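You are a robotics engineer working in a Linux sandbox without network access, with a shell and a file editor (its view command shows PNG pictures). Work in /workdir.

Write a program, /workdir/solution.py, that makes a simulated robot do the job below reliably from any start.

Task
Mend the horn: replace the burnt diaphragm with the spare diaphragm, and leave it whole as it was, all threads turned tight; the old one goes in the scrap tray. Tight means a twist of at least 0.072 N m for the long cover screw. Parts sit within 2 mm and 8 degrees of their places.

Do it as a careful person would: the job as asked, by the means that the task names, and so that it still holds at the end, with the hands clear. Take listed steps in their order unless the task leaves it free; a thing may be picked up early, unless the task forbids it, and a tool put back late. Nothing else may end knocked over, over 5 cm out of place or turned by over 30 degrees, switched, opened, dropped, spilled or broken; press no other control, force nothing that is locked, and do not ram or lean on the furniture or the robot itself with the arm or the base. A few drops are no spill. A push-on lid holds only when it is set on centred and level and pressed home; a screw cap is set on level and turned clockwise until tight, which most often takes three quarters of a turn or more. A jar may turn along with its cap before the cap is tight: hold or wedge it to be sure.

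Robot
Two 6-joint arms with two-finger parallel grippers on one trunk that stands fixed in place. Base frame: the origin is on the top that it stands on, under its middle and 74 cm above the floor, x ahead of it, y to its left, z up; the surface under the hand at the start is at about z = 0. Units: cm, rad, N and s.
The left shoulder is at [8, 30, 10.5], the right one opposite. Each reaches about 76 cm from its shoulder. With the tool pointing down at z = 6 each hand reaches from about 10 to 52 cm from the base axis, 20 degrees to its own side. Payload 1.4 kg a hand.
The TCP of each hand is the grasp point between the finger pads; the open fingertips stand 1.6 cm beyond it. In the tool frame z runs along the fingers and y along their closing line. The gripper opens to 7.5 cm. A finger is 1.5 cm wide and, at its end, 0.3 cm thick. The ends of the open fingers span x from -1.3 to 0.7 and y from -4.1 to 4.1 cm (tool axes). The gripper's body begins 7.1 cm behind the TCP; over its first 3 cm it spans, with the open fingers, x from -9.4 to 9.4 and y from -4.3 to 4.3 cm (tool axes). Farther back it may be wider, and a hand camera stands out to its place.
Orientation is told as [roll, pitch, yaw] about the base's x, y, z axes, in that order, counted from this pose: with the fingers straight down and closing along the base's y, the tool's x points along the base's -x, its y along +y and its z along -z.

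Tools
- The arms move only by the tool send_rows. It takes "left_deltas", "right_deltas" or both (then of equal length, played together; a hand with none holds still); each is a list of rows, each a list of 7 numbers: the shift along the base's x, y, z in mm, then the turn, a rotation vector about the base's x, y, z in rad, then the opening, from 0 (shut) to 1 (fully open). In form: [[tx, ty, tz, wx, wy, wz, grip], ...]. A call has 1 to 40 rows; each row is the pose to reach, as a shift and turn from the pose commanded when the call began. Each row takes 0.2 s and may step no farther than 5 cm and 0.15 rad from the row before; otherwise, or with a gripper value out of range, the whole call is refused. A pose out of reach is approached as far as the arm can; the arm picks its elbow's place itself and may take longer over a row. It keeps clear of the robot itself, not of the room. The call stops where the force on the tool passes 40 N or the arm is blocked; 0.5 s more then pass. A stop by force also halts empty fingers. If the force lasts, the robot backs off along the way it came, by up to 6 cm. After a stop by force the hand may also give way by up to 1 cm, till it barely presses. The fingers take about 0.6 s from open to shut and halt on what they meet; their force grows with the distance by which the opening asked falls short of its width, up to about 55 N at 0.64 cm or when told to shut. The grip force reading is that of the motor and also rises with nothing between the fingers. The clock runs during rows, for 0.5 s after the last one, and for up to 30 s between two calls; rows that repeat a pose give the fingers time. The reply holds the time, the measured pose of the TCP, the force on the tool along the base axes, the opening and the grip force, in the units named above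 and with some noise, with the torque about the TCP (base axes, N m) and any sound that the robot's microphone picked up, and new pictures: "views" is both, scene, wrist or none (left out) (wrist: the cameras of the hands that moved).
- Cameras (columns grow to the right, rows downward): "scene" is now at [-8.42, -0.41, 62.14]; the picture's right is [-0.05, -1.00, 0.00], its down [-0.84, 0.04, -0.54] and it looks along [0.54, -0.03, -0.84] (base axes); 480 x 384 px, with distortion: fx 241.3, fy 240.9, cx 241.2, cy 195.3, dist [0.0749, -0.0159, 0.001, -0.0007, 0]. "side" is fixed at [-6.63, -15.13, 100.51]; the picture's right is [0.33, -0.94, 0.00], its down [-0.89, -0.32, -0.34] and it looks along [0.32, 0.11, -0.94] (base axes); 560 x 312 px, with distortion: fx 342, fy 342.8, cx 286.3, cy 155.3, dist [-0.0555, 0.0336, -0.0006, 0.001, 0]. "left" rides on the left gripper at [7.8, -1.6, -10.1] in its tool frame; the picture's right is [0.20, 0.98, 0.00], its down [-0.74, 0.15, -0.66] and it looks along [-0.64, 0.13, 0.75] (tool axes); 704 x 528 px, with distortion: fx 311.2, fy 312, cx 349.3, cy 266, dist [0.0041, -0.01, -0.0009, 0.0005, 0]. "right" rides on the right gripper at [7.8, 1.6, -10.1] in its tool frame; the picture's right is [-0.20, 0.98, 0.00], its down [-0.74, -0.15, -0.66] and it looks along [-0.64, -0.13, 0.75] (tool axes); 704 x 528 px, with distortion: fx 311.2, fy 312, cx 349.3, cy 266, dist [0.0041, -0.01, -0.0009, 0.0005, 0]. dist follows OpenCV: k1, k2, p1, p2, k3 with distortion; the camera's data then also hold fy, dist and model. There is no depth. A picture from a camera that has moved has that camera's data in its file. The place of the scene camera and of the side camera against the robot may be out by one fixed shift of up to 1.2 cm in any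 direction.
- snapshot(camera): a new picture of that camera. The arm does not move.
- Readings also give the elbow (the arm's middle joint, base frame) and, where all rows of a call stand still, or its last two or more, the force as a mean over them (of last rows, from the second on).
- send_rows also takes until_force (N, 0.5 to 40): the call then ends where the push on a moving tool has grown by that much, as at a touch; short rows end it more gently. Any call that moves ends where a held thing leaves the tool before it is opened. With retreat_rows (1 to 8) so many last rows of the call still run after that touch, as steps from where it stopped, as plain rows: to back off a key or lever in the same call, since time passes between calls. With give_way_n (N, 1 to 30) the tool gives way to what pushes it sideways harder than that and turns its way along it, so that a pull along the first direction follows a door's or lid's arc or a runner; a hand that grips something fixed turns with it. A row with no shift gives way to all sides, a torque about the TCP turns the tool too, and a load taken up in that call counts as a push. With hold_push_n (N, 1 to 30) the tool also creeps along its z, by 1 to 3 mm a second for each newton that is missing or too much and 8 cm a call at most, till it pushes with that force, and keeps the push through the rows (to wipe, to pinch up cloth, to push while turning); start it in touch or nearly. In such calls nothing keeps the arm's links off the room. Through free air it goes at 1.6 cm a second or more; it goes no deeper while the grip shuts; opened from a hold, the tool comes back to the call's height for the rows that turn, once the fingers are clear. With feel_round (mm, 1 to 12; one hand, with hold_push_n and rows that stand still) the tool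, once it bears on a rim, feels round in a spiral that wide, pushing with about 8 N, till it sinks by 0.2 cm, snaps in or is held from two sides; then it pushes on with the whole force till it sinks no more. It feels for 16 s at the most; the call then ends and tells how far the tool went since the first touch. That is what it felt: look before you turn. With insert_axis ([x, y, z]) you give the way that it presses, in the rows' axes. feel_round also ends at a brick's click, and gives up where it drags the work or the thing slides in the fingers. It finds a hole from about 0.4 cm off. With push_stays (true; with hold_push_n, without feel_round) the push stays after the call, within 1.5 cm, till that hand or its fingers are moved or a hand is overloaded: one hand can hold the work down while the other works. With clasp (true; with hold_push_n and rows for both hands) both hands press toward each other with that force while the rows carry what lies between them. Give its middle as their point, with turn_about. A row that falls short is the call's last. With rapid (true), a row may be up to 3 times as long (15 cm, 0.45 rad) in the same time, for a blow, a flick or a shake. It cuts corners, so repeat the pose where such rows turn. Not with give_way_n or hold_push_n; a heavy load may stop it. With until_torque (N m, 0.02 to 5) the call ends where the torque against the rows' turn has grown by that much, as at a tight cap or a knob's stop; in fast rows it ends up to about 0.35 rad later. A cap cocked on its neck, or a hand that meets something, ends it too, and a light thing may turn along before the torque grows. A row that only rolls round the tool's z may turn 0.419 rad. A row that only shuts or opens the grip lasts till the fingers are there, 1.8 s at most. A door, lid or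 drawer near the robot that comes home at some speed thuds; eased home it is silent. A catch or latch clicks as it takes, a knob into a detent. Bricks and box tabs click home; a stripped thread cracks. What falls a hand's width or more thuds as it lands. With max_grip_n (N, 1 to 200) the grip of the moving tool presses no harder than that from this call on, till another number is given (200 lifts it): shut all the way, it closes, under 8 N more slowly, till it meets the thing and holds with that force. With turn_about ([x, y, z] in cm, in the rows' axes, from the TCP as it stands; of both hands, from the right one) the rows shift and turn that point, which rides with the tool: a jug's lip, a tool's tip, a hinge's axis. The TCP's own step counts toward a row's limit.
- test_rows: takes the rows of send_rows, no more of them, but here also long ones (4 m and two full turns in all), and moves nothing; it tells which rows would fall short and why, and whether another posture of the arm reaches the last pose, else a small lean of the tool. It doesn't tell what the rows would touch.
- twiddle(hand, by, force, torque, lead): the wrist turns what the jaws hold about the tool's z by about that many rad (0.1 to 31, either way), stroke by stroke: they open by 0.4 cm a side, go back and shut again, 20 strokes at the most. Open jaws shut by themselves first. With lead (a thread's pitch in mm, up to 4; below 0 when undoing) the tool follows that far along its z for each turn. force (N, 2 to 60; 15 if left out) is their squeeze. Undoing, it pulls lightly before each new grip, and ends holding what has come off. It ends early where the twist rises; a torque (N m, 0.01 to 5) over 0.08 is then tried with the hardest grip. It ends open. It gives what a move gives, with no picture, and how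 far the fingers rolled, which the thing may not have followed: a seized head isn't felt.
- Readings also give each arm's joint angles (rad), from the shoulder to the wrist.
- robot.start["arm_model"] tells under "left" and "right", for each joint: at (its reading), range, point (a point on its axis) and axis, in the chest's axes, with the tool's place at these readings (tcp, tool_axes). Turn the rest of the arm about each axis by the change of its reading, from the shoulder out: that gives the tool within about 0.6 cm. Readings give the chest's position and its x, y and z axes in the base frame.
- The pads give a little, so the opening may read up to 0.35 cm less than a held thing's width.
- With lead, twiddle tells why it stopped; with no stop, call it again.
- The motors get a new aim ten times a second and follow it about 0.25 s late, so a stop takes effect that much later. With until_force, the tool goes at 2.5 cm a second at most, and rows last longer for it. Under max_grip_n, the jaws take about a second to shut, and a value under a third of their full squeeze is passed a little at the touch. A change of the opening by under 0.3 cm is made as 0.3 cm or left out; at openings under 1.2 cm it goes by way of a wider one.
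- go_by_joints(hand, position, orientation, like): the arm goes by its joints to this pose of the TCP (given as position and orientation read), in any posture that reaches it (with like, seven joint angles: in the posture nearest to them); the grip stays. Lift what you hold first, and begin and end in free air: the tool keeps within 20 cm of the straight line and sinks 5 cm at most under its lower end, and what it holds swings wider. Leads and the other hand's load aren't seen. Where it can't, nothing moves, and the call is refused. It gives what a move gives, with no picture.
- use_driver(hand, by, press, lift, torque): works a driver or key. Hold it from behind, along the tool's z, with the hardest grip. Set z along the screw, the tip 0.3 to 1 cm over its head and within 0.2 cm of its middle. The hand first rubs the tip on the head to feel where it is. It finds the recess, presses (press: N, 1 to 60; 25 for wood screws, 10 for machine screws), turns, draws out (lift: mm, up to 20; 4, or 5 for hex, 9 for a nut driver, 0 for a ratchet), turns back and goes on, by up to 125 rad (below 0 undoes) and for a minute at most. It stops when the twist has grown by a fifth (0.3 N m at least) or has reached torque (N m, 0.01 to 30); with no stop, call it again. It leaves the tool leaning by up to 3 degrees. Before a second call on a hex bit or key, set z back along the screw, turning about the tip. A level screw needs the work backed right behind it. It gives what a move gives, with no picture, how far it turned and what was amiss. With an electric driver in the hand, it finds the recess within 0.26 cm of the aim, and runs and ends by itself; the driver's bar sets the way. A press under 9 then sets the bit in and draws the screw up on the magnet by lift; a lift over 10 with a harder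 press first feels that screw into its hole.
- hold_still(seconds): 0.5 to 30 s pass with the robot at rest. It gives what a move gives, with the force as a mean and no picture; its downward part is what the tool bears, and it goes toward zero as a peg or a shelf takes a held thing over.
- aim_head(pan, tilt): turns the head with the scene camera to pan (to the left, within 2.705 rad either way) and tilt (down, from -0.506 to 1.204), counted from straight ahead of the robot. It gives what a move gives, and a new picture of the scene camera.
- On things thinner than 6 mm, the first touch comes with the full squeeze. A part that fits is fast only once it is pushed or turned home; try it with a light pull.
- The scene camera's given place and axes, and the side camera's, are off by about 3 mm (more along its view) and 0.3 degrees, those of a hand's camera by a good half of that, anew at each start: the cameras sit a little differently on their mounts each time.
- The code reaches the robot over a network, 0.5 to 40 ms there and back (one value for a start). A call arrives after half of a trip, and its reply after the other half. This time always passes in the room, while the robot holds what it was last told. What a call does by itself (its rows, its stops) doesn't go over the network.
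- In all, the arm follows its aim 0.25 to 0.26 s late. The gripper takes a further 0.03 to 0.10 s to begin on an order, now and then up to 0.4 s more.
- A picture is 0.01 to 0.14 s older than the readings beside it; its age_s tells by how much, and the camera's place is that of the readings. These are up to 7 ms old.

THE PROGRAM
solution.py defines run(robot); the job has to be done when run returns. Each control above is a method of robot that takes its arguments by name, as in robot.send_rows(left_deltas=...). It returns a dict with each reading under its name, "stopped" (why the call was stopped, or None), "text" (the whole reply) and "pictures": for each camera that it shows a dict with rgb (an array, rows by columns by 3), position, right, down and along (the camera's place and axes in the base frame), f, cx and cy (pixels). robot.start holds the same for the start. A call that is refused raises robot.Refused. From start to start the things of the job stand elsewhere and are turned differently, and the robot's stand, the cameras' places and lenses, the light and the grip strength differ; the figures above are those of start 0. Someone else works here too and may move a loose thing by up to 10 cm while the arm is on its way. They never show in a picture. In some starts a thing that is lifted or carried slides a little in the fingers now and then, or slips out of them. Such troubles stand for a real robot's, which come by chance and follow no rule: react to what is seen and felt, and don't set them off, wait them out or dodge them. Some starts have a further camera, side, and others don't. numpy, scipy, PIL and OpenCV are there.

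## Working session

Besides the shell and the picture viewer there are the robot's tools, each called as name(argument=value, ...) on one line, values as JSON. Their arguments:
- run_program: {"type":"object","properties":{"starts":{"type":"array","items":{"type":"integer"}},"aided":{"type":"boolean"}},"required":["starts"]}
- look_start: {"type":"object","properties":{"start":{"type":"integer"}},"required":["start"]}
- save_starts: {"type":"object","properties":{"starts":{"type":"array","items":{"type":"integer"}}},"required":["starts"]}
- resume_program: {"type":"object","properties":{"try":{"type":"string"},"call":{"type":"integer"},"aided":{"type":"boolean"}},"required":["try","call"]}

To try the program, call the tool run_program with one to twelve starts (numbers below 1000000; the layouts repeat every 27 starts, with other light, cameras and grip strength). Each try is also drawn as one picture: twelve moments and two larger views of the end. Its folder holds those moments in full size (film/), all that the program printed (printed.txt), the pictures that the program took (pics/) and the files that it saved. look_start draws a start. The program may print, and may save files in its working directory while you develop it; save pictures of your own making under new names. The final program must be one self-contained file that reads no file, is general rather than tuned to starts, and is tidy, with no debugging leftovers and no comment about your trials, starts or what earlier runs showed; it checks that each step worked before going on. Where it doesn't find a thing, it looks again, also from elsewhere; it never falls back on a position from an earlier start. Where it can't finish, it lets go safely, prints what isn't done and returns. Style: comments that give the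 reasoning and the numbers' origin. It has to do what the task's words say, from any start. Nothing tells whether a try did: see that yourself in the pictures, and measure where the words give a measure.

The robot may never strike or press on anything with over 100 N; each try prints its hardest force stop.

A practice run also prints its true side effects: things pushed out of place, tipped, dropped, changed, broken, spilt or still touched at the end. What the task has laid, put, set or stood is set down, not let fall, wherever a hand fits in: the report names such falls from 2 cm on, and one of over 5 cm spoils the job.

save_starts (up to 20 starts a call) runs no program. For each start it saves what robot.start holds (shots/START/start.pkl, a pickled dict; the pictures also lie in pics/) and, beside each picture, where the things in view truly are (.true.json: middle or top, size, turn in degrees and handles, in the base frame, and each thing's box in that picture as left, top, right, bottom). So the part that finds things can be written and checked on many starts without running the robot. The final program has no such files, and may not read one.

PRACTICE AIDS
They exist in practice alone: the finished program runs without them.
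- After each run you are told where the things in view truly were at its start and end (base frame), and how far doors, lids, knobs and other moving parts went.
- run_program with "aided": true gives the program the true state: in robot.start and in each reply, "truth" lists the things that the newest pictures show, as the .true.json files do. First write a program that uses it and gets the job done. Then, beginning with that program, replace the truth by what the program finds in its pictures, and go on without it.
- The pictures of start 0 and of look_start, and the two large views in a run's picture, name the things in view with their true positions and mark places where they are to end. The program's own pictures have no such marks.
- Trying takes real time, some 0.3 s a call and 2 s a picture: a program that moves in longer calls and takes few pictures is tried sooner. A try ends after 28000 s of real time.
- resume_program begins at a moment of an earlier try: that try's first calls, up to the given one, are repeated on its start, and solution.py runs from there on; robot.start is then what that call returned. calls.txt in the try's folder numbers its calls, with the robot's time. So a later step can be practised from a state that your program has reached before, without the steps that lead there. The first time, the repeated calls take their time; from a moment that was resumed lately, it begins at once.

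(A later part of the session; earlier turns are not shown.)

```bash
cd /workdir && cat src/a_head.py && cat src/e_bench.py
```

```text
import collections
import contextlib
import itertools

import cv2
import numpy as np
from scipy.spatial.distance import cdist


# ---------------------------------------------------------------- geometry
# Poses are 4 x 4 matrices; lengths are in cm and angles in rad throughout.

UP = np.array([0., 0., 1.])


def rot(w):
    return cv2.Rodrigues(np.array(w, float))[0]


def rotvec(R):
    sine = np.array([R[2, 1] - R[1, 2], R[0, 2] - R[2, 0], R[1, 0] - R[0, 1]]) / 2
    size = np.linalg.norm(sine)
    angle = np.arctan2(size, (np.trace(R) - 1) / 2)
    return sine * angle / max(size, 1e-12) if angle < 3 else cv2.Rodrigues(np.array(R))[0].ravel()


def frame(R=np.eye(3), p=(0, 0, 0)):
    T = np.eye(4)
    T[:3, :3], T[:3, 3] = R, p
    return T


def shift(x=0., y=0., z=0.):
    return frame(p=(x, y, z))


def upright(p, yaw=0.):
    return frame(rot(yaw * UP), p)


def turned(yaw):
    return upright(0 * UP, yaw)


def inv(T):
    return frame(T[:3, :3].T, -T[:3, :3].T @ T[:3, 3])


def apply(T, points):
    return np.asarray(points, float) @ T[:3, :3].T + T[:3, 3]


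def nudge(T, d):
    """T shifted by d[:3] and turned by d[3:], both in its own axes."""
    return T @ frame(rot(d[3:]), d[:3])


def gap(A, B):
    """The nudge that takes A to B."""
    D = inv(A) @ B
    return np.r_[D[:3, 3], rotvec(D[:3, :3])]


def blend(A, B, share):
    return nudge(A, share * gap(A, B))


def yaw_of(T):
    return np.arctan2(T[1, 0], T[0, 0])


def heading_of(hand):
    return np.arctan2(-hand[0, 1], hand[1, 1])


def wrap(angle):
    return (angle + np.pi) % (2 * np.pi) - np.pi


def circle(radius, count):
    """That many points (x, y) spread evenly round a circle, the first on the x axis."""
    angles = np.linspace(0, 2 * np.pi, count, endpoint=False)
    return radius * np.c_[np.cos(angles), np.sin(angles)]


def hand_pose(p, heading, tilt):
    """TCP at p, closing line level, fingers leaning by tilt from straight down toward heading."""
    return frame(rot(heading * UP) @ rot([0, -tilt, 0]) @ np.diag([-1., 1., -1.]), p)


# ---------------------------------------------------------------- finding things and moving among them

FLAT = np.array([0, 0, .02, .003, .003, 0])     # how well a thing on the table keeps to its plane
ASLANT = np.array([0, 0, .5, .12, .12, 0])      # the same for a part that may lie on something or lean on it
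NUDGE = np.array([.8, .8, 0, 0, 0, .1])         # how far a touch may push a thing along the table
SLIP = np.repeat([.4, .1], 3)                   # how far a thing may shift on what it stands on
SLIDE = np.array([.12, .02, .12, .01, .03, .01])    # the same in the fingers, where it mostly swings about the pinch
LEAFLET_FACE = np.array([-.85, 0, .53])         # the leaflet leans back by a little over 30 degrees
PILE = 1.1                                      # about the height of a ring or diaphragm for a part to lie on
WALL = 4.5                                      # from the table's left end to the wall beside it


class Bench:
    """The arms and the things on the table."""

    def __init__(self, robot):
        self.robot, self.belief = robot, Belief()
        self.arms = self.left, self.right = [Arm(robot, self.belief, side) for side in ('left', 'right')]
        self.left.other, self.right.other = self.right, self.left
        self.things = {name: Thing(self.belief, name, solids) for name, solids in MODELS.items()}
        self.horn, self.cover, self.ring, self.burnt, self.spare, self.driver, self.block, self.tray, self.pad = \
            list(self.things.values())[:9]
        self.diaphragms = self.burnt, self.spare
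        self.false_leads, self.left_end = [], np.inf
        self.fallen = set()     # the parts that have fallen and have not been picked up since

    def back(self, *but):
        """How far ahead the table is free: the leaflet stands behind the horn and its parts, a finger's breadth off."""
        return max((thing.pose[0, 3] + (11 if thing is self.horn else 5.5) for thing in self.known(*but)
                    if thing is self.horn or thing.name in PARTS), default=70)

    def known(self, *but):
        return [thing for thing in self.things.values() if thing.found and thing not in but]

    def gaps(self, points, *but):
        """The distances from these points to each solid of the known things."""
        return [solid.distance(local) for thing in self.known(*but)
                for local in [apply(inv(thing.pose), points)] for solid in thing.solids]

    def making_way(self, arm):
        """The other arm, unless it holds something: plans need not mind where it is now."""
        return [] if arm.other.held else [arm.other]

    def picture(self, arm):
        view, other = arm.view(), arm.other
        hide_spheres(view, other.spheres(other.q, other.hand(load=False), True))
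        return view

    def overview(self):
        """The head camera's picture of the whole table, with the arms swung out of its way."""
        for arm in self.arms:
            self.travel(arm, arm.folded(-.8 * arm.mirror))
        view = View(self.robot.aim_head(pan=-.15, tilt=.95)['pictures']['scene'])
        for arm in self.arms:
            hide_spheres(view, arm.spheres(arm.q, arm.hand(load=False), True))
        return view

    def mistaken(self, view, thing, T):
        """Whether what fits the outline of a fallen part at T is another part."""
        return thing in self.fallen - {self.cover} and likeness(view, T) is not thing.solids

    def fit(self, view, arm, thing, again=False):
        """Refine a thing's pose by a picture from that hand; False if it isn't seen."""
        camera = inv(arm.pose @ arm.mount)
        guess, others = camera @ thing.pose, [(t.solids, camera @ t.pose) for t in self.known(thing)]
        G = thing.slopes() - carried(arm.pose, thing.pose) @ arm.slopes()
        # The models and the camera's mount are good to about 0.2 mm and 0.1 degree.
        doubt = G @ self.belief.cov @ G.T + np.diag(np.repeat([.02, .002], 3) ** 2)
        fit, upset = Fit(view, thing.solids, guess, doubt, others), (0, np.zeros(6))
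        keyed = thing in (self.cover, *self.diaphragms)
        turn = tab_turn(view, thing.solids, fit.pose, others) if keyed and not again else 0
        if turn:
            unturned, thing.local = thing.local, thing.local @ turned(turn + gap(guess, fit.pose)[5])
            thing.loosen([0, 0, 0, 0, 0, .04])
            if self.fit(view, arm, thing, again=True):
                return True
            thing.local = unturned
        # Where that fits poorly, a joint may have jumped across its backlash, as it does when its load
        # changes sides; or the thing may have been nudged or have slid in the fingers.
        unsure = [a for a in self.arms if a not in view.gauged and abs(G[:, a.place]).max() > 1e-6]
        joints = np.hstack([np.zeros((6, 0)), *(G[:, a.place][:, :6] for a in unsure)])
        jump = 2 * Arm.BACKLASH
        doubt = doubt + jump ** 2 * joints @ joints.T
        held = thing.holder in self.arms
        for move in [np.zeros(6)] * bool(unsure) + [4 * SLIDE if held else SLIP if thing.holder else NUDGE]:
            if fit.share < .85:
                wider = Fit(view, thing.solids, guess, doubt + thing.scatter(move, held), others)
                if wider.sound() and wider.count > 1.2 * fit.count + 3:
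                    fit, upset = wider, (jump, move)
        if not fit.sound() or self.mistaken(view, thing, fit.pose):
            return False
        view.gauged += unsure
        for jumper in unsure:
            jumper.loosen(upset[0])
        thing.loosen(upset[1], held)
        self.belief.update(G, fit.prior, gap(guess, fit.pose), fit.doubt)
        thing.last_seen = thing.pose
        return True

    def see(self, arm, *things):
        """Take a picture with that hand and refine these things by it; gives those that were seen."""
        view = self.picture(arm)
        return [thing for thing in things if self.fit(view, arm, thing)]

    def see_turn(self, arm, thing, pivot, limit):
        """Look for a thing that may have turned, by up to limit degrees, about an upright through its point pivot."""
        view = self.picture(arm)
        camera, doubt = inv(view.pose), thing.scatter([.4, .4, .2, .01, .01, .06])
        riders = [t for t in self.known() if t.holder is thing]
        others = [(t.solids, camera @ t.pose) for t in self.known(thing, *riders)]

        def tried(move):
            T = camera @ thing.pose @ move
            return Fit(view, thing.solids, T, doubt, others + [(t.solids, T @ t.local) for t in riders])

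        still = tried(np.eye(4))
        if still.share < .85:
            fits = [tried(shift(*pivot) @ turned(turn) @ inv(shift(*pivot)))
                    for turn in np.radians(range(-limit, limit, 10))]
            best = max(fits, key=lambda fit: fit.share * fit.sound())
            if best.share > max(still.share, .7):
                thing.correct(gap(camera @ thing.pose, best.pose) * [1, 1, 0, 0, 0, 1])
                thing.loosen([.3, .3, 0, 0, 0, .03])
        return self.fit(view, arm, thing)

    def leads(self, view, label, thing):
        """The poses from which a fit of a thing is worth trying."""
        if thing in self.diaphragms:
            leads = [lead @ turned(turn) for lead in dark_rings(view, [2.3], thing is self.spare)[:5]
                     for turn in (0, -.3, .3)]
        elif thing is self.ring:
            # It mirrors the table, but the shadow along it makes a dark ring.
            leads = [upright(lead[:3, 3], yaw_of(thing.last_seen)) for lead in dark_rings(view, [1.9, 2.4, 2.9])
                     if np.linalg.norm((lead - thing.last_seen)[:2, 3]) < 18]
        elif thing is self.horn and self.cover.holder is not thing:
            # With no colour to go by, the 10 cm round its last place are combed.
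            leads = [upright([*thing.last_seen[:2, 3] + step, 0], yaw_of(thing.last_seen))
                     for step in itertools.product((0, -4, 4, -8, 8, -12, 12), repeat=2)]
        else:
            colour, spot, areas, turns = SIGNS[thing.name]
            yaw = yaw_of(thing.pose) if thing is self.cover else 0
            leads = [upright(place, yaw + np.radians(turn)) @ shift(*-np.array(spot))
                     for place in patches(view, label, colour, spot[2], areas) for turn in turns]
        if thing in self.fallen:
            leads.append(upright([*thing.pose[:2, 3], 0], yaw_of(thing.pose)))
            leads += [pose for lead in leads for pose in self.perches(thing, lead)]
        return [lead for lead in leads if self.may_stand(thing, lead)]

    def perches(self, part, lead):
        """The poses over a lead in which a part would lie on something low, or lean on something."""
        place, radius = lead[:3, 3], part.solids[0].radius
        if abs(np.min(self.gaps([place + PILE * UP], part))) < .7:
            # The lead's turn may be that of a diaphragm beneath.
            for turn in np.arange(0, 6, .9) if part in self.diaphragms else [0]:
                yield shift(z=PILE) @ lead @ turned(turn)
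        for tilt, way in itertools.product((.2, .35, .55, .8), np.c_[circle(1, 12), np.zeros(12)]):
            lean, middle = rot(tilt * np.cross(way, UP)), place + radius * np.sin(tilt) * UP
            if abs(np.min(self.gaps(middle + np.outer([0, .5, 1], radius * lean @ way), part))) < .7:
                yield frame(lean @ lead[:3, :3], middle)

    def may_stand(self, thing, pose):
        """Whether a place is in reach, not taken by something else and not yet looked at in vain."""
        place = pose[:3, 3]
        if thing in self.fallen and place[0] > self.back(thing) + 1 and place[1] < self.horn.pose[1, 3] + 30:
            # That would be one of the leaflet's pictures of it.
            return False
        return (min(arm.range_of(pose) for arm in self.arms) < 56
                and all(solid.distance(place[None])[0] > 1 for solid in FIXTURES)
                and all(np.linalg.norm(place - lead) > 3 for t, lead in self.false_leads if t is thing)
                and all(solid.distance(apply(inv(t.pose), [place + .6 * UP]))[0] > .3
                        for t in self.known(thing, self.pad, self.tray) if t.holder is None for solid in t.solids))

    def search(self, view, thing):
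        """Look all over a picture for a thing that stands on the table; False if it isn't there."""
        label, camera = labels(view), inv(view.pose)
        riders = [t for t in self.things.values() if t.holder is thing]
        others = [(t.solids, camera @ t.pose) for t in self.known(thing, *riders)]
        small = thing in (self.ring, *self.diaphragms)
        rest = ASLANT if small or thing is self.cover else FLAT
        doubt = np.diag(np.array([1.5, 1.5, .6, .03, .03, .3]) ** 2 + rest ** 2)
        best, pose = .35, None
        for lead in self.leads(view, label, thing):
            T = camera @ lead
            if best > .65 and lead[2, 3] > PILE / 3:
                # The perches come last, and one good fit makes the rest of them needless.
                break
            if small and T[2, 3] > 50:
                # From this far its edges blur together, so the lead is taken on trust if it is in sight.
                if pose is None and cast(others, apply(T, [UP]))[0][0] > 1:
                    pose = lead
                continue
            fit = Fit(view, thing.solids, T, doubt, others + [(t.solids, T @ t.local) for t in riders])
            if fit.share > best and fit.count > 15 and not self.mistaken(view, thing, fit.pose):
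                scene = [(thing.solids, fit.pose), *((t.solids, fit.pose @ t.local) for t in riders)]
                # Of a fallen part's many leads, some that are mostly hidden would fit by chance.
                shown = min(1, fit.count / 70) if thing in self.fallen else 1
                rating = fit.share * shown * agreement(view, label, scene)
                if rating > best:
                    best, pose = rating, view.pose @ fit.pose
        if pose is None:
            return False
        perched = thing in self.fallen and (pose[2, 3] > PILE / 2 or pose[2, 2] < np.cos(.2))
        # The head camera's place may be out by 1.2 cm, and a hand's as much before its first look.
        thing.put(pose if perched else upright([*pose[:2, 3], 0], yaw_of(pose)), rest + [1.2, 1.2, 0, 0, 0, .1])
        return True

    def hunt(self, thing):
        """Find a thing with the head camera or else with the hands', which also see behind the horn."""
        if self.search(self.overview(), thing):
            return
        for swing, arm in itertools.product((1., .4, -.3), self.arms):
            if not arm.held:
                self.travel(arm, arm.folded(swing * arm.mirror) + [0, .14, .05, 0, 0, 0])
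                view = self.picture(arm)
                if thing is not self.horn and self.horn.found:
                    self.fit(view, arm, self.horn)
                    view.pose = arm.pose @ arm.mount
                if self.search(view, thing):
                    return
        raise GiveUp(f'the {thing.name} is nowhere to be seen')

    def viewpoints(self, arm, thing):
        """Readings from which that hand's camera has a clear sight of a thing, the nearest first."""
        middle = apply(thing.pose, (thing.corners.min(0) + thing.corners.max(0)) / 2)
        others = [(t.solids, t.pose) for t in self.known(thing, arm.held) if t.holder is not thing]
        others.append(([Drum('black', 8, (0, 17), arm.points[0, :2])], np.eye(4)))     # the arm's own shoulder
        # A load hides the middle of the picture, so a hand that holds something looks past it.
        aside = 8 if arm.held else 0
        stances = (.3, 2, 11), (.3, 4, 16), (.6, 9, 16), (.6, 13, 22), (.6, 14, 26), (.1, -1, 9)
        half_hidden = []
        for (tilt, back, height), swing in itertools.product(stances, (0, .6, -.6, 1.2, -1.2)):
            pose = upright([*middle[:2], 0], arm.bearing(middle) + swing) @ hand_pose([-back, aside, height], 0, tilt)
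            q, eye = arm.reach(pose), (pose @ arm.mount)[:3, 3]
            if q is not None and self.room(arm, [q], ignore=self.making_way(arm))[0] > 3:
                rays = middle + [[2, 0, 0], [-2, 0, 0], [0, 2, 0], [0, -2, 0]] - eye
                clear = cast([(solids, shift(*-eye) @ T) for solids, T in others], rays)[0] > .95
                if clear.all():
                    yield q
                elif clear.sum() > 1 and thing in self.fallen:
                    half_hidden.append(q)
        yield from half_hidden

    def inspect(self, thing, *arms):
        """Look at a standing thing with the first of arms that can, and find it again if it isn't there."""
        self.false_leads = []
        for _ in range(6):
            for arm, q in itertools.islice(((arm, q) for arm in arms for q in self.viewpoints(arm, thing)), 2):
                self.stand_back(arm.other)
                self.travel(arm, q)
                view, before = self.picture(arm), thing.pose
                # A diaphragm's outline fits at any turn, and half a fallen part's at any lean: both are sought anew.
                if thing not in (*self.diaphragms, *self.fallen) and self.fit(view, arm, thing):
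                    return
                if self.search(view, thing) and self.fit(view, arm, thing):
                    if np.linalg.norm(gap(before, thing.pose)[:2]) < 4:
                        return
                    break
            else:
                self.false_leads.append((thing, thing.pose[:3, 3]))
                self.hunt(thing)
        raise GiveUp(f'the {thing.name} can not be seen well')

    def room(self, arm, readings, hand=None, ignore=()):
        """At each of these readings, the least distance from the arm and its load to anything else."""
        hand, other = arm.hand() if hand is None else hand, arm.other
        spheres = np.array([arm.spheres(q, hand) for q in readings])
        points = spheres[..., :3].reshape(-1, 3)
        gaps = [points[:, 2], self.left_end + WALL - points[:, 1], (points - [self.back(), 0, 0]) @ LEAFLET_FACE]
        gaps += [solid.distance(points) for solid in FIXTURES]
        if other not in ignore:
            # The robot itself keeps its arms about 2 cm farther apart than they need.
            far = other.spheres(other.q, other.hand(), True)
            gaps.append((cdist(points, far[:, :3]) - far[:, 3]).min(1) - 2)
        gaps += self.gaps(points, arm.held, other.held, *ignore)
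        return (np.min(gaps, 0).reshape(len(readings), -1) - spheres[..., 3]).min(1)

    def way(self, arm, stop):
        """A short way to the readings stop that keeps 2 cm from everything, or less only near its ends."""
        ends = arm.q, stop
        rooms = self.room(arm, ends)

        def free(a, b):
            readings = np.linspace(a, b, int(abs(b - a).max() / .05) + 2)
            near = np.min([room + 8 * abs(readings - end).max(1) for room, end in zip(rooms, ends)], 0)
            return (self.room(arm, readings) > np.minimum(near, 2.2) - .2).all()

        def turnings(q, draws):
            lifted = [q - SHOULDER * lift for lift in (0, .12, .25, .4)]
            drawn_in = [q + share * (arm.folded(q[0] * arm.mirror) - q) for share in (.5, 1)]
            drawn = lifted[2] + np.random.default_rng(0).normal(0, [.2, .2, .2, .3, .2, .7], (draws, 6))
            options = np.clip([*lifted, *drawn_in, *drawn], arm.limits[:, 0] + .04, arm.limits[:, 1] - .04)
            return [q, *(option for option in options[1:] if free(q, option))]

        def length(way):
            return np.linalg.norm(np.diff(way, axis=0) * [1, 1, 1, .5, .5, .3], axis=1).sum()

        if free(*ends):
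            return [stop]
        for draws in (0, 40):
            ways = [np.array([arm.q, a, b, stop]) for a, b in itertools.product(*(turnings(q, draws) for q in ends))]
            for way in sorted(ways, key=length):
                if free(way[1], way[2]):
                    return [b for a, b in zip(way, way[1:]) if (a != b).any()]
        raise GiveUp(f'there is no free way for the {arm.side} arm')

    def travel(self, arm, goal):
        """Move to a pose or to joint readings, round whatever is in the way."""
        stop = goal if goal.shape == (6,) else arm.reach(goal)
        if stop is None:
            raise GiveUp(f'the {arm.side} hand can not reach {goal[:3, 3].round(1)}')
        for _ in range(3):
            if abs(stop - arm.q).max() < .025:
                return
            if arm.glide(self.way(arm, stop)):
                # In free air no joint trails by twice its play, unless the robot's aim has shifted.
                arm.trim += arm.lead() - np.clip(arm.lead(), -2 * arm.PLAY, 2 * arm.PLAY)
                return
            if not arm.reply['stopped']:
                # The robot's guard against meeting itself cut the move short: up and outward leads away from that.
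                with contextlib.suppress(GiveUp):
                    arm.go(shift(*rot(arm.bearing(arm.pose[:3, 3]) * UP) @ [2, 0, 2]) @ arm.pose)
        raise GiveUp(f'the {arm.side} arm is held up on its way')

    def stand_back(self, arm):
        """Take an empty hand out of the other's way."""
        if not arm.held:
            self.travel(arm, arm.folded(-.3 * arm.mirror))

    def survey(self):
        """Fold the arms away and find what is on the table."""
        for arm in self.arms:
            # Nothing is known yet, so each arm rises in its own plane with its fingers drawn in.
            arm.grip(1.5)
            arm.glide([arm.q - .45 * SHOULDER, arm.folded(0)])
            arm.grip(7.5)
        self.cover.put(shift(z=PLATE), [.04, .04, .02, .003, .003, .01], self.horn)
        self.driver.put(shift(*STAND), [.15, .15, .03, .02, .02, .1], self.block)
        view = self.overview()
        self.left_end = table_end(view)
        for name in ('horn', 'tool block', 'scrap tray', 'screw block', 'pad', 'bottle', 'spare diaphragm'):
            self.search(view, self.things[name])
        for thing in (self.horn, self.block, self.tray, self.spare):
            if not thing.found:
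                self.hunt(thing)
        # The horn is large and plain to see, so it is the best thing to gauge each arm's errors by.
        for arm in self.arms:
            self.inspect(self.horn, arm)
```

```bash
cd /workdir && cat src/f_parts.py
```

```text
# ---------------------------------------------------------------- handling the horn's parts

# seat: height of its underside in the horn. grip: height of the pinch on it; the fingers end 0.85 cm
# lower, just above what lies beneath. hover: height over the seat at which it touches nothing yet.
# The weights (N) are reckoned from how far the wrist gives under each.
Part = collections.namedtuple('Part', 'seat grip width opening squeeze hover weight')
DIAPHRAGM = Part(PLATE, 1.37, 5.4, 7.5, 15, .7, .1)
PARTS = {'cover': Part(PLATE, 3.45, 3.9, 5.4, 20, 1.05, .9), 'ring': Part(9., 1.1, 5.4, 7.5, 15, .5, .3),
         'burnt diaphragm': DIAPHRAGM, 'spare diaphragm': DIAPHRAGM}

# A way to hold a part: the arm, and the pose of its hand in the part's axes.
Grip = collections.namedtuple('Grip', 'arm pose')


class Fitter(Bench):
    """Moves parts between the horn and the table."""

    def __init__(self, robot):
        super().__init__(robot)
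        self.failed = []    # (arm, pose of its hand) of each grip that went wrong
        self.blocked = []   # the spots where a part could not be lowered to the table
        self.knocked = False    # whether something has fallen since the parts in the horn were looked at
        self.lifted = False     # whether the cover has been lifted before

    def seat_of(self, part):
        return self.horn.pose @ shift(z=PARTS[part.name].seat)

    def cramped(self, place):
        """Whether a place is so near an arm's foot that the robot's guard may refuse a grip there."""
        return min(arm.range_of(place) for arm in self.arms) < 21

    def opening(self, part, place):
        return PARTS[part.name].width + 1 if self.cramped(place) else PARTS[part.name].opening

    def space(self, part, grip, place):
        """The room round the open hand at a part in that place, and on its way down.

        It is -1 if the hand can't reach there, or if its fingers would close on something else too.
        """
        arm, pose, opening = grip.arm, place @ grip.pose, self.opening(part, place)
        swept = apply(pose, [PINCH + [0, side * width, 0] for side in (-.5, .5)
                             for width in np.linspace(PARTS[part.name].width, opening, 3)])
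        if abs(wrap(heading_of(pose) - arm.bearing(pose[:3, 3]))) > 1.8 or np.min(self.gaps(swept, part)) < .6:
            return -1
        low = arm.reach(pose)
        high = None if low is None else arm.solve(shift(z=5) @ pose, low)
        if high is None:
            return -1
        hand = hand_spheres(arm.mirror, opening, False)
        return self.room(arm, np.linspace(low, high, 3), hand, [part, *self.making_way(arm)]).min()

    def grips(self, part, options, place, needed=.7):
        """The grips (arm, heading, tilt) of options for which there is room with the part in that place.

        The roomiest come first, but those like one that has failed come last.
        """
        def failures(grip):
            return sum(arm is grip.arm and np.linalg.norm(gap(place @ grip.pose, pose) * np.repeat([1, 10], 3)) < 3
                       for arm, pose in self.failed)

        grips = [Grip(arm, hand_pose(PARTS[part.name].grip * UP, heading, tilt) @ shift(*-PINCH))
                 for arm, heading, tilt in options]
        rated = [(min(self.space(part, grip, place), 2), grip) for grip in grips]
        rated.sort(key=lambda pair: 5 * failures(pair[1]) - pair[0])
        return [grip for space, grip in rated if space > needed]

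    def permitted(self, part, grips):
        """Those of the grips that the robot's guard allows where the part lies."""
        if not self.cramped(part.pose):
            return grips
        for arm in self.arms:
            self.stand_back(arm)
            if not arm.held:
                arm.grip(self.opening(part, part.pose))
        return [grip for grip in grips if grip.arm.permits(part.pose @ grip.pose)]

    def horn_heading(self):
        """The left hand's heading at the horn: straight from its arm, but well off the diaphragm's tabs."""
        return np.clip(self.left.bearing(self.horn.pose[:3, 3]) - yaw_of(self.horn.pose), -1.3, -.9)

    def horn_grips(self, part, place, needed=.7):
        """The left hand's grips on a part in that place that also serve at the horn."""
        # Leaning more reaches farther, but brings the hand's camera within 1.5 cm of the table.
        lean = np.interp(self.left.range_of(self.horn.pose), (52, 57), (.6, .76))
        options = [(self.left, self.horn_heading() + swing, lean) for swing in (0, -.1, .1, -.2, .2)]
        return [grip for grip in self.grips(part, options, place, needed)
                if self.left.reach(shift(z=5) @ self.seat_of(part) @ grip.pose) is not None]

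    def any_grips(self, part, arms):
        """The grips by which a part can be lifted from where it lies."""
        if part.holder is self.horn:
            return self.horn_grips(part, part.pose)
        # Closing within 40 degrees of the line of a diaphragm's tabs would meet the tabs.
        headings = [a for a in np.radians(range(0, 360, 15)) if part not in self.diaphragms or abs(np.sin(a)) > .64]
        options = []
        for arm, tilt in itertools.product(arms, (.3, .1, .6, .75, -.2, -.4)):
            ahead = arm.bearing(part.pose[:3, 3]) - yaw_of(part.pose)
            options += [(arm, heading, tilt) for heading in sorted(headings, key=lambda a: abs(wrap(a - ahead)))]
        return self.permitted(part, self.grips(part, options, part.pose))

    def spots(self, part):
        """Free places on the table in easy reach of the left hand, the roomier and nearer first."""
        foot = self.left.points[0] * [1, 1, 0]
        spots = np.array([foot + radius * np.array([np.cos(a), np.sin(a), 0])
                          for radius in range(26, 47, 4) for a in np.arange(-1.5, .9, .1)])
        gaps = [self.left_end - spots[:, 1], *(solid.distance(spots) for solid in FIXTURES + self.blocked)]
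        for thing in self.known(part):
            gaps += [solid.distance(apply(inv(thing.pose), spots)) for solid in thing.solids]
            if thing is self.tray or thing.name in PARTS and thing.holder is None:
                # The hand's camera needs the 14 cm before each thing that the hand has yet to visit.
                toward = (foot - thing.pose[:3, 3]) / np.linalg.norm(foot - thing.pose[:3, 3])
                gaps.append(cdist(spots, thing.pose[:3, 3] + np.outer([6, 10, 14], toward)).min(1) - 2.5)
        free = np.min(gaps, 0) - abs(part.corners[:, :2]).max()
        cost = .1 * np.linalg.norm(spots - part.pose[:3, 3], axis=1) - np.minimum(free, 4)
        usable = (free > 1.5) & (spots[:, 0] < self.back() - 6)
        return [spots[k] for k in np.argsort(cost) if usable[k] and not self.cramped(upright(spots[k]))]

    def waiting_place(self, part, grips):
        """One of the grips, and a place for a part from which the left hand can later put it into the horn.

        If no single move turns it far enough, this gives one that turns it part of the way.
        """
        spots = self.spots(part)[:40]
        for needed, turns in ((1.9, (0, .35, -.35, .7, -.7)), (1.1, (0, .35, -.35, .7, -.7, 1.4, -1.4, 2.1, -2.1))):
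            for turn, spot in itertools.product(turns, spots):
                place = upright(spot, self.left.bearing(spot) - self.horn_heading() + turn)
                if abs(turn) > 1 or self.horn_grips(part, place, needed):
                    for grip in grips:
                        if self.space(part, grip, place) > needed:
                            return grip, place
        raise GiveUp(f'there is no room to move the {part.name}')

    def approach(self, part, grip):
        """Bring the open fingers round a part, looking on the way; False if that doesn't come off."""
        arm = grip.arm
        self.stand_back(arm.other)
        self.travel(arm, arm.above(part.pose @ grip.pose, 5))
        arm.grip(self.opening(part, part.pose))
        for rise in (2, .2, None):
            if part not in self.see(arm, *self.sights(part)):
                return False
            if rise is not None:
                arm.go(arm.above(part.pose @ grip.pose, rise), pace=.8)
                if arm.reply['stopped']:
                    return False
        arm.settle(part.pose @ grip.pose, (.15, .15, .1), .025)
        return np.linalg.norm(gap(arm.pose, part.pose @ grip.pose)[:3]) < .5

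    def sights(self, part):
        return [self.horn, part] if part.holder is self.horn else [part]

    def pick(self, part, grip):
        """Take a part and lift it clear; False if it wasn't where expected or wasn't caught."""
        arm, size, holder, opening = grip.arm, PARTS[part.name], part.holder, self.opening(part, part.pose)
        if self.approach(part, grip):
            arm.grip(0, max_grip_n=size.squeeze)
            if abs(arm.width - size.width) < .35:
                self.take(arm, part)
                arm.forces['weight'] = (part.local[:3, 3], size.weight * UP)
                if part is not self.cover or holder is None or self.cover_comes_free():
                    arm.dip(3)
                    self.check_load(arm, *[holder] * bool(holder))
                    return True
                arm.dip(size.seat - part.pose[2, 3])
                part.hand_to(holder)
                arm.let_go(opening)
                arm.dip(3)
                raise HeldDown('a screw holds the cover down')
            arm.grip(opening)
        self.failed.append((arm, part.pose @ grip.pose))
        arm.dip(3)
        arm.grip(7.5)
        return False

    def cover_comes_free(self):
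        """Lift the cover a little. If a screw holds, it stays down, tilts, or drags the light horn along."""
        if self.lifted:
            return self.tug()
        before, self.lifted = self.horn.pose, True
        if self.left.dip(1.6) > .7 or not self.check_load(self.left, self.horn):
            return False
        lift = gap(self.seat_of(self.cover), self.cover.pose)
        return lift[2] > .8 and np.linalg.norm(lift[3:5]) < .15 and np.linalg.norm(gap(before, self.horn.pose)[:3]) < .5

    def tug(self):
        """Pull on the cover till it rises. Screws that have dropped back into their threads hold with 6 to 12 N."""
        arm, start = self.left, self.left.q
        arm.grip(0, max_grip_n=50)
        for force in np.arange(1.5, 15, 1.5):
            arm.forces['tug'] = (self.cover.local[:3, 3], force * UP)
            arm.send([start + arm.trim + arm.strain(start)] * 3)
            risen = self.cover.pose[2, 3] > PLATE + 1.5
            if risen:
                break
        del arm.forces['tug']
        arm.grip(0, max_grip_n=PARTS['cover'].squeeze)
        self.horn.loosen(NUDGE)
        return risen

    def take(self, arm, thing):
        """The fingers have closed on a thing, which moves it a little."""
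        arm.held, arm.held_width = thing, arm.width
        self.fallen.discard(thing)
        thing.hand_to(arm)
        thing.loosen([.1, .1, .05, .02, .02, .03])

    def check_load(self, arm, *others):
        """Look how the held part sits in the fingers now; gives those of the others that were seen."""
        view, part = self.picture(arm), arm.held
        part.loosen(SLIDE, in_fingers=True)
        self.fit(view, arm, part)
        return [thing for thing in others if self.fit(view, arm, thing)]

    def set_down(self, arm, place):
        """Stand the held part on the table or in the tray; False, and still held, if it doesn't come down."""
        part = arm.held
        self.travel(arm, arm.above(place @ inv(part.local), 4.5))
        self.check_load(arm)
        arm.go(arm.above(place @ inv(part.local), 1.2))
        # Aiming 2.5 mm too low makes sure of the touch and presses with a newton or two.
        if arm.dip(place[2, 3] - part.pose[2, 3] - .25) > 1:
            self.blocked.append(Drum('table', 2, (0, 1), place[:2, 3]))
            arm.dip(3.5)
            return False
        part.put(upright([*part.pose[:2, 3], place[2, 3]], yaw_of(part.pose)), FLAT + [.4, .4, 0, 0, 0, .03])
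        arm.let_go(self.opening(part, place), gently=True)
        arm.dip(3.5)
        self.see(arm, part)
        arm.grip(7.5)
        return True

    def sits(self, part):
        """Whether a part is within 1.6 mm of its seat, level to 2 degrees and turned by less than 5.

        The task allows 2 mm and 8 degrees; the rest is left for the camera's error.
        """
        miss = gap(self.seat_of(part), part.pose)
        turn = 0 if part is self.ring else abs(miss[5])
        return np.linalg.norm(miss[:3]) < .16 and np.linalg.norm(miss[3:5]) < .035 and turn < .09

    def screw_play(self):
        """How far the held cover's screws hang off the middles of their lugs, on the mean of those that show."""
        view, offsets = self.picture(self.left), []
        self.fit(view, self.left, self.cover)
        # A head rests flat on its lug, whose bore is 1.1 mm wider all round than the screw.
        T, doubt = inv(self.left.mount) @ self.cover.local, np.diag(np.square([.05, .05, .01, .001, .001, .001]))
        for place in [T @ shift(*at, LUG) for at in BOLTS]:
            fit = Fit(view, SCREW_HEAD, place, doubt, [(SHELL, T)])
            if fit.share > .6 and fit.count > 40:
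                offsets.append(gap(place, fit.pose)[:2].clip(-.11, .11))
        return np.mean(offsets, 0) if offsets else np.zeros(2)

    def hover(self, part, rise, aside=(0, 0)):
        """The left hand's pose that has a part that far over its seat: the cover level, the others ready to dip."""
        seated = self.seat_of(part) @ shift(*aside) @ inv(part.local)
        if part is self.cover:
            return shift(z=rise) @ seated
        # As the wrist gives, a dip ends about 0.8 mm farther out than it is aimed.
        short = rot(heading_of(seated) * UP) @ [-.08, 0, 0]
        return self.left.above(shift(*short) @ seated, rise, part.local[:3, 3])

    def line_up(self, part):
        """Bring the held part just over its seat; False if the horn is lost from sight on the way."""
        arm, low = self.left, PARTS[part.name].hover
        self.travel(arm, self.hover(part, 5))
        # On the way down the hand overshoots by 3 mm, and by as much again with its first correction.
        for rise in (2.8, low + (.65 if part is self.cover else .3), None):
            if not self.check_load(arm, self.horn):
                return False
            if rise is not None:
                arm.go(self.hover(part, rise), pace=.8)
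        # A screw that meets its hole a millimetre off may spring out, so the cover is aimed by its screws.
        aside, within = (-self.screw_play(), (.035, .035, .2)) if part is self.cover else ((0, 0), (.06, .06, .12))
        for _ in range(4):
            arm.settle(self.hover(part, low, aside), within, .012, part.local[:3, 3])
            if len(self.see(arm, self.horn, part)) < 2:
                return False
            miss = np.linalg.norm((part.pose - self.hover(part, low, aside) @ part.local)[:2, 3])
            if miss < 1.5 * within[0]:
                break
        return miss < .15

    def seat(self, part):
        """Set the held part into the horn and let go; True if it then sits in its place."""
        arm, size = self.left, PARTS[part.name]
        for _ in range(3):
            if self.line_up(part):
                break
            arm.dip(size.seat + 5 - part.pose[2, 3])
            self.inspect(self.horn, arm)
        else:
            raise GiveUp(f'the {part.name} could not be lined up with the horn')
        # The cover's screws hang 5 mm out of it. Held while they enter their threads, it wrenches them aside,
        # so it is let go with their tips just over the holes, and they guide it home.
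        if part is not self.cover:
            arm.dip(size.seat - .05 - part.pose[2, 3], part.local[:3, 3])
        part.put(upright(size.seat * UP, yaw_of(inv(self.horn.pose) @ part.pose)), np.repeat([.15, .03], 3), self.horn)
        if part is self.cover:
            arm.release(size.opening)
        else:
            arm.let_go(size.opening, gently=True)
        arm.dip(3)
        seen = self.see(arm, self.horn, part)
        arm.grip(7.5)
        return len(seen) == 2 and self.sits(part)

    def nearest_arms(self, part):
        return sorted((arm for arm in self.arms if not arm.held), key=lambda arm: arm.range_of(part.pose))

    def inspect_neighbours(self, part):
        """Look again at what stands close beside a part."""
        for thing in self.known(part):
            away = np.linalg.norm((thing.pose - part.pose)[:2, 3])
            if thing.holder is None and 3.5 < away < abs(thing.corners[:, :2]).max() + 8:
                with contextlib.suppress(GiveUp):
                    self.inspect(thing, *self.nearest_arms(thing))

    def persist(self, part, attempt):
        """Repeat an attempt at a part till it works, finding the part anew each time."""
        for _ in range(9):
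            if part.holder is None:
                self.inspect(part, *self.nearest_arms(part))
                # A fall or a failed grip may have pushed other things too.
                if self.knocked or self.failed:
                    self.inspect_neighbours(part)
            try:
                if attempt(part):
                    return
            except Dropped as trouble:
                print(f'{trouble}; looking for it')
                self.recover(part)
            if part.holder is self.horn and not self.in_horn(part):
                self.recover(part)
        raise GiveUp(f'the {part.name} could not be moved')

    def recover(self, part):
        """A part has fallen: it is looked for under the hand, all over the table, and in the horn."""
        holder, part.last_seen, fell = part.holder, part.pose, inv(self.horn.pose) @ part.pose
        part.put(upright([*part.pose[:2, 3], 0], yaw_of(part.pose)), ASLANT + [2, 2, 0, 0, 0, .3])
        self.fallen.add(part)
        self.knocked = True
        if holder in self.arms:
            holder.let_go(7.5)
            holder.dip(3)
        try:
            self.inspect(part, *self.nearest_arms(part))
        except GiveUp:
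            lead = part.pose
            if not self.find_in_horn(part, fell):
                part.put(lead, ASLANT + [2, 2, 0, 0, 0, .3])
                raise

    def find_in_horn(self, part, fell):
        """Whether a part that fell from that pose over the horn is seen in its seat or near it."""
        for share in (0, .5, 1):
            place = upright([*share * fell[:2, 3].clip(-4, 4), PARTS[part.name].seat], yaw_of(fell))
            part.put(place, ASLANT + [.7, .7, 0, 0, 0, .2], self.horn)
            if self.in_horn(part):
                return True
        return False

    def in_horn(self, part):
        """Look at the horn; True if a part is seen about where it is thought to lie in it."""
        self.inspect(self.horn, self.left)
        # The ring's outline also fits the diaphragm, but then comes out far lower than its seat.
        return bool(self.see(self.left, part)) and part.local[2, 3] > PARTS[part.name].seat - .25

    def park_part(self, part):
        """Move a part to where it can wait for the left hand."""
        grip, place = self.waiting_place(part, self.any_grips(part, self.nearest_arms(part)))
        if not self.pick(part, grip):
            return False
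        while not self.set_down(grip.arm, place):
            place = self.waiting_place(part, [grip])[1]
        return True

    def make_ready(self, part):
        """True if the left hand can take a part the right way round for the horn; else it is moved."""
        if not self.cramped(part.pose) and self.horn_grips(part, part.pose, 1):
            return True
        self.park_part(part)
        return False

    def in_tray(self, part):
        return abs(gap(self.tray.pose, part.pose)[:2]).max() < 4.5

    def scrap(self, part):
        """Lay a part in the middle of the scrap tray."""
        self.inspect(self.tray, self.left)
        grips = self.any_grips(part, [self.left])
        if not grips:
            # It may have slipped into the tray and lie too near a wall for the fingers.
            return self.in_tray(part)
        if not self.pick(part, grips[0]):
            return False
        for _ in range(3):
            self.inspect(self.tray, self.left)
            floor = apply(self.tray.pose, .4 * UP)
            places = [upright(floor, self.left.bearing(floor) - heading_of(grips[0].pose) + turn)
                      for turn in (0, .3, -.3, .6, -.6)]
            if self.set_down(self.left, max(places, key=lambda place: min(self.space(part, grips[0], place), 1.3))):
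                return self.in_tray(part)
        raise GiveUp(f'the {part.name} does not come down into the tray')

    def install(self, part):
        """Put a part into the horn."""
        beneath = {self.ring: self.spare, self.cover: self.ring}.get(part)
        if part.holder is None and beneath and self.knocked:
            self.knocked = False
            if not self.in_horn(beneath):
                self.recover(beneath)
            if not self.sits(beneath):
                self.persist(beneath, self.install)
            return False
        if part.holder is None and not self.make_ready(part):
            return False
        grips = self.horn_grips(part, part.pose)
        return bool(grips) and self.pick(part, grips[0]) and self.seat(part)
```

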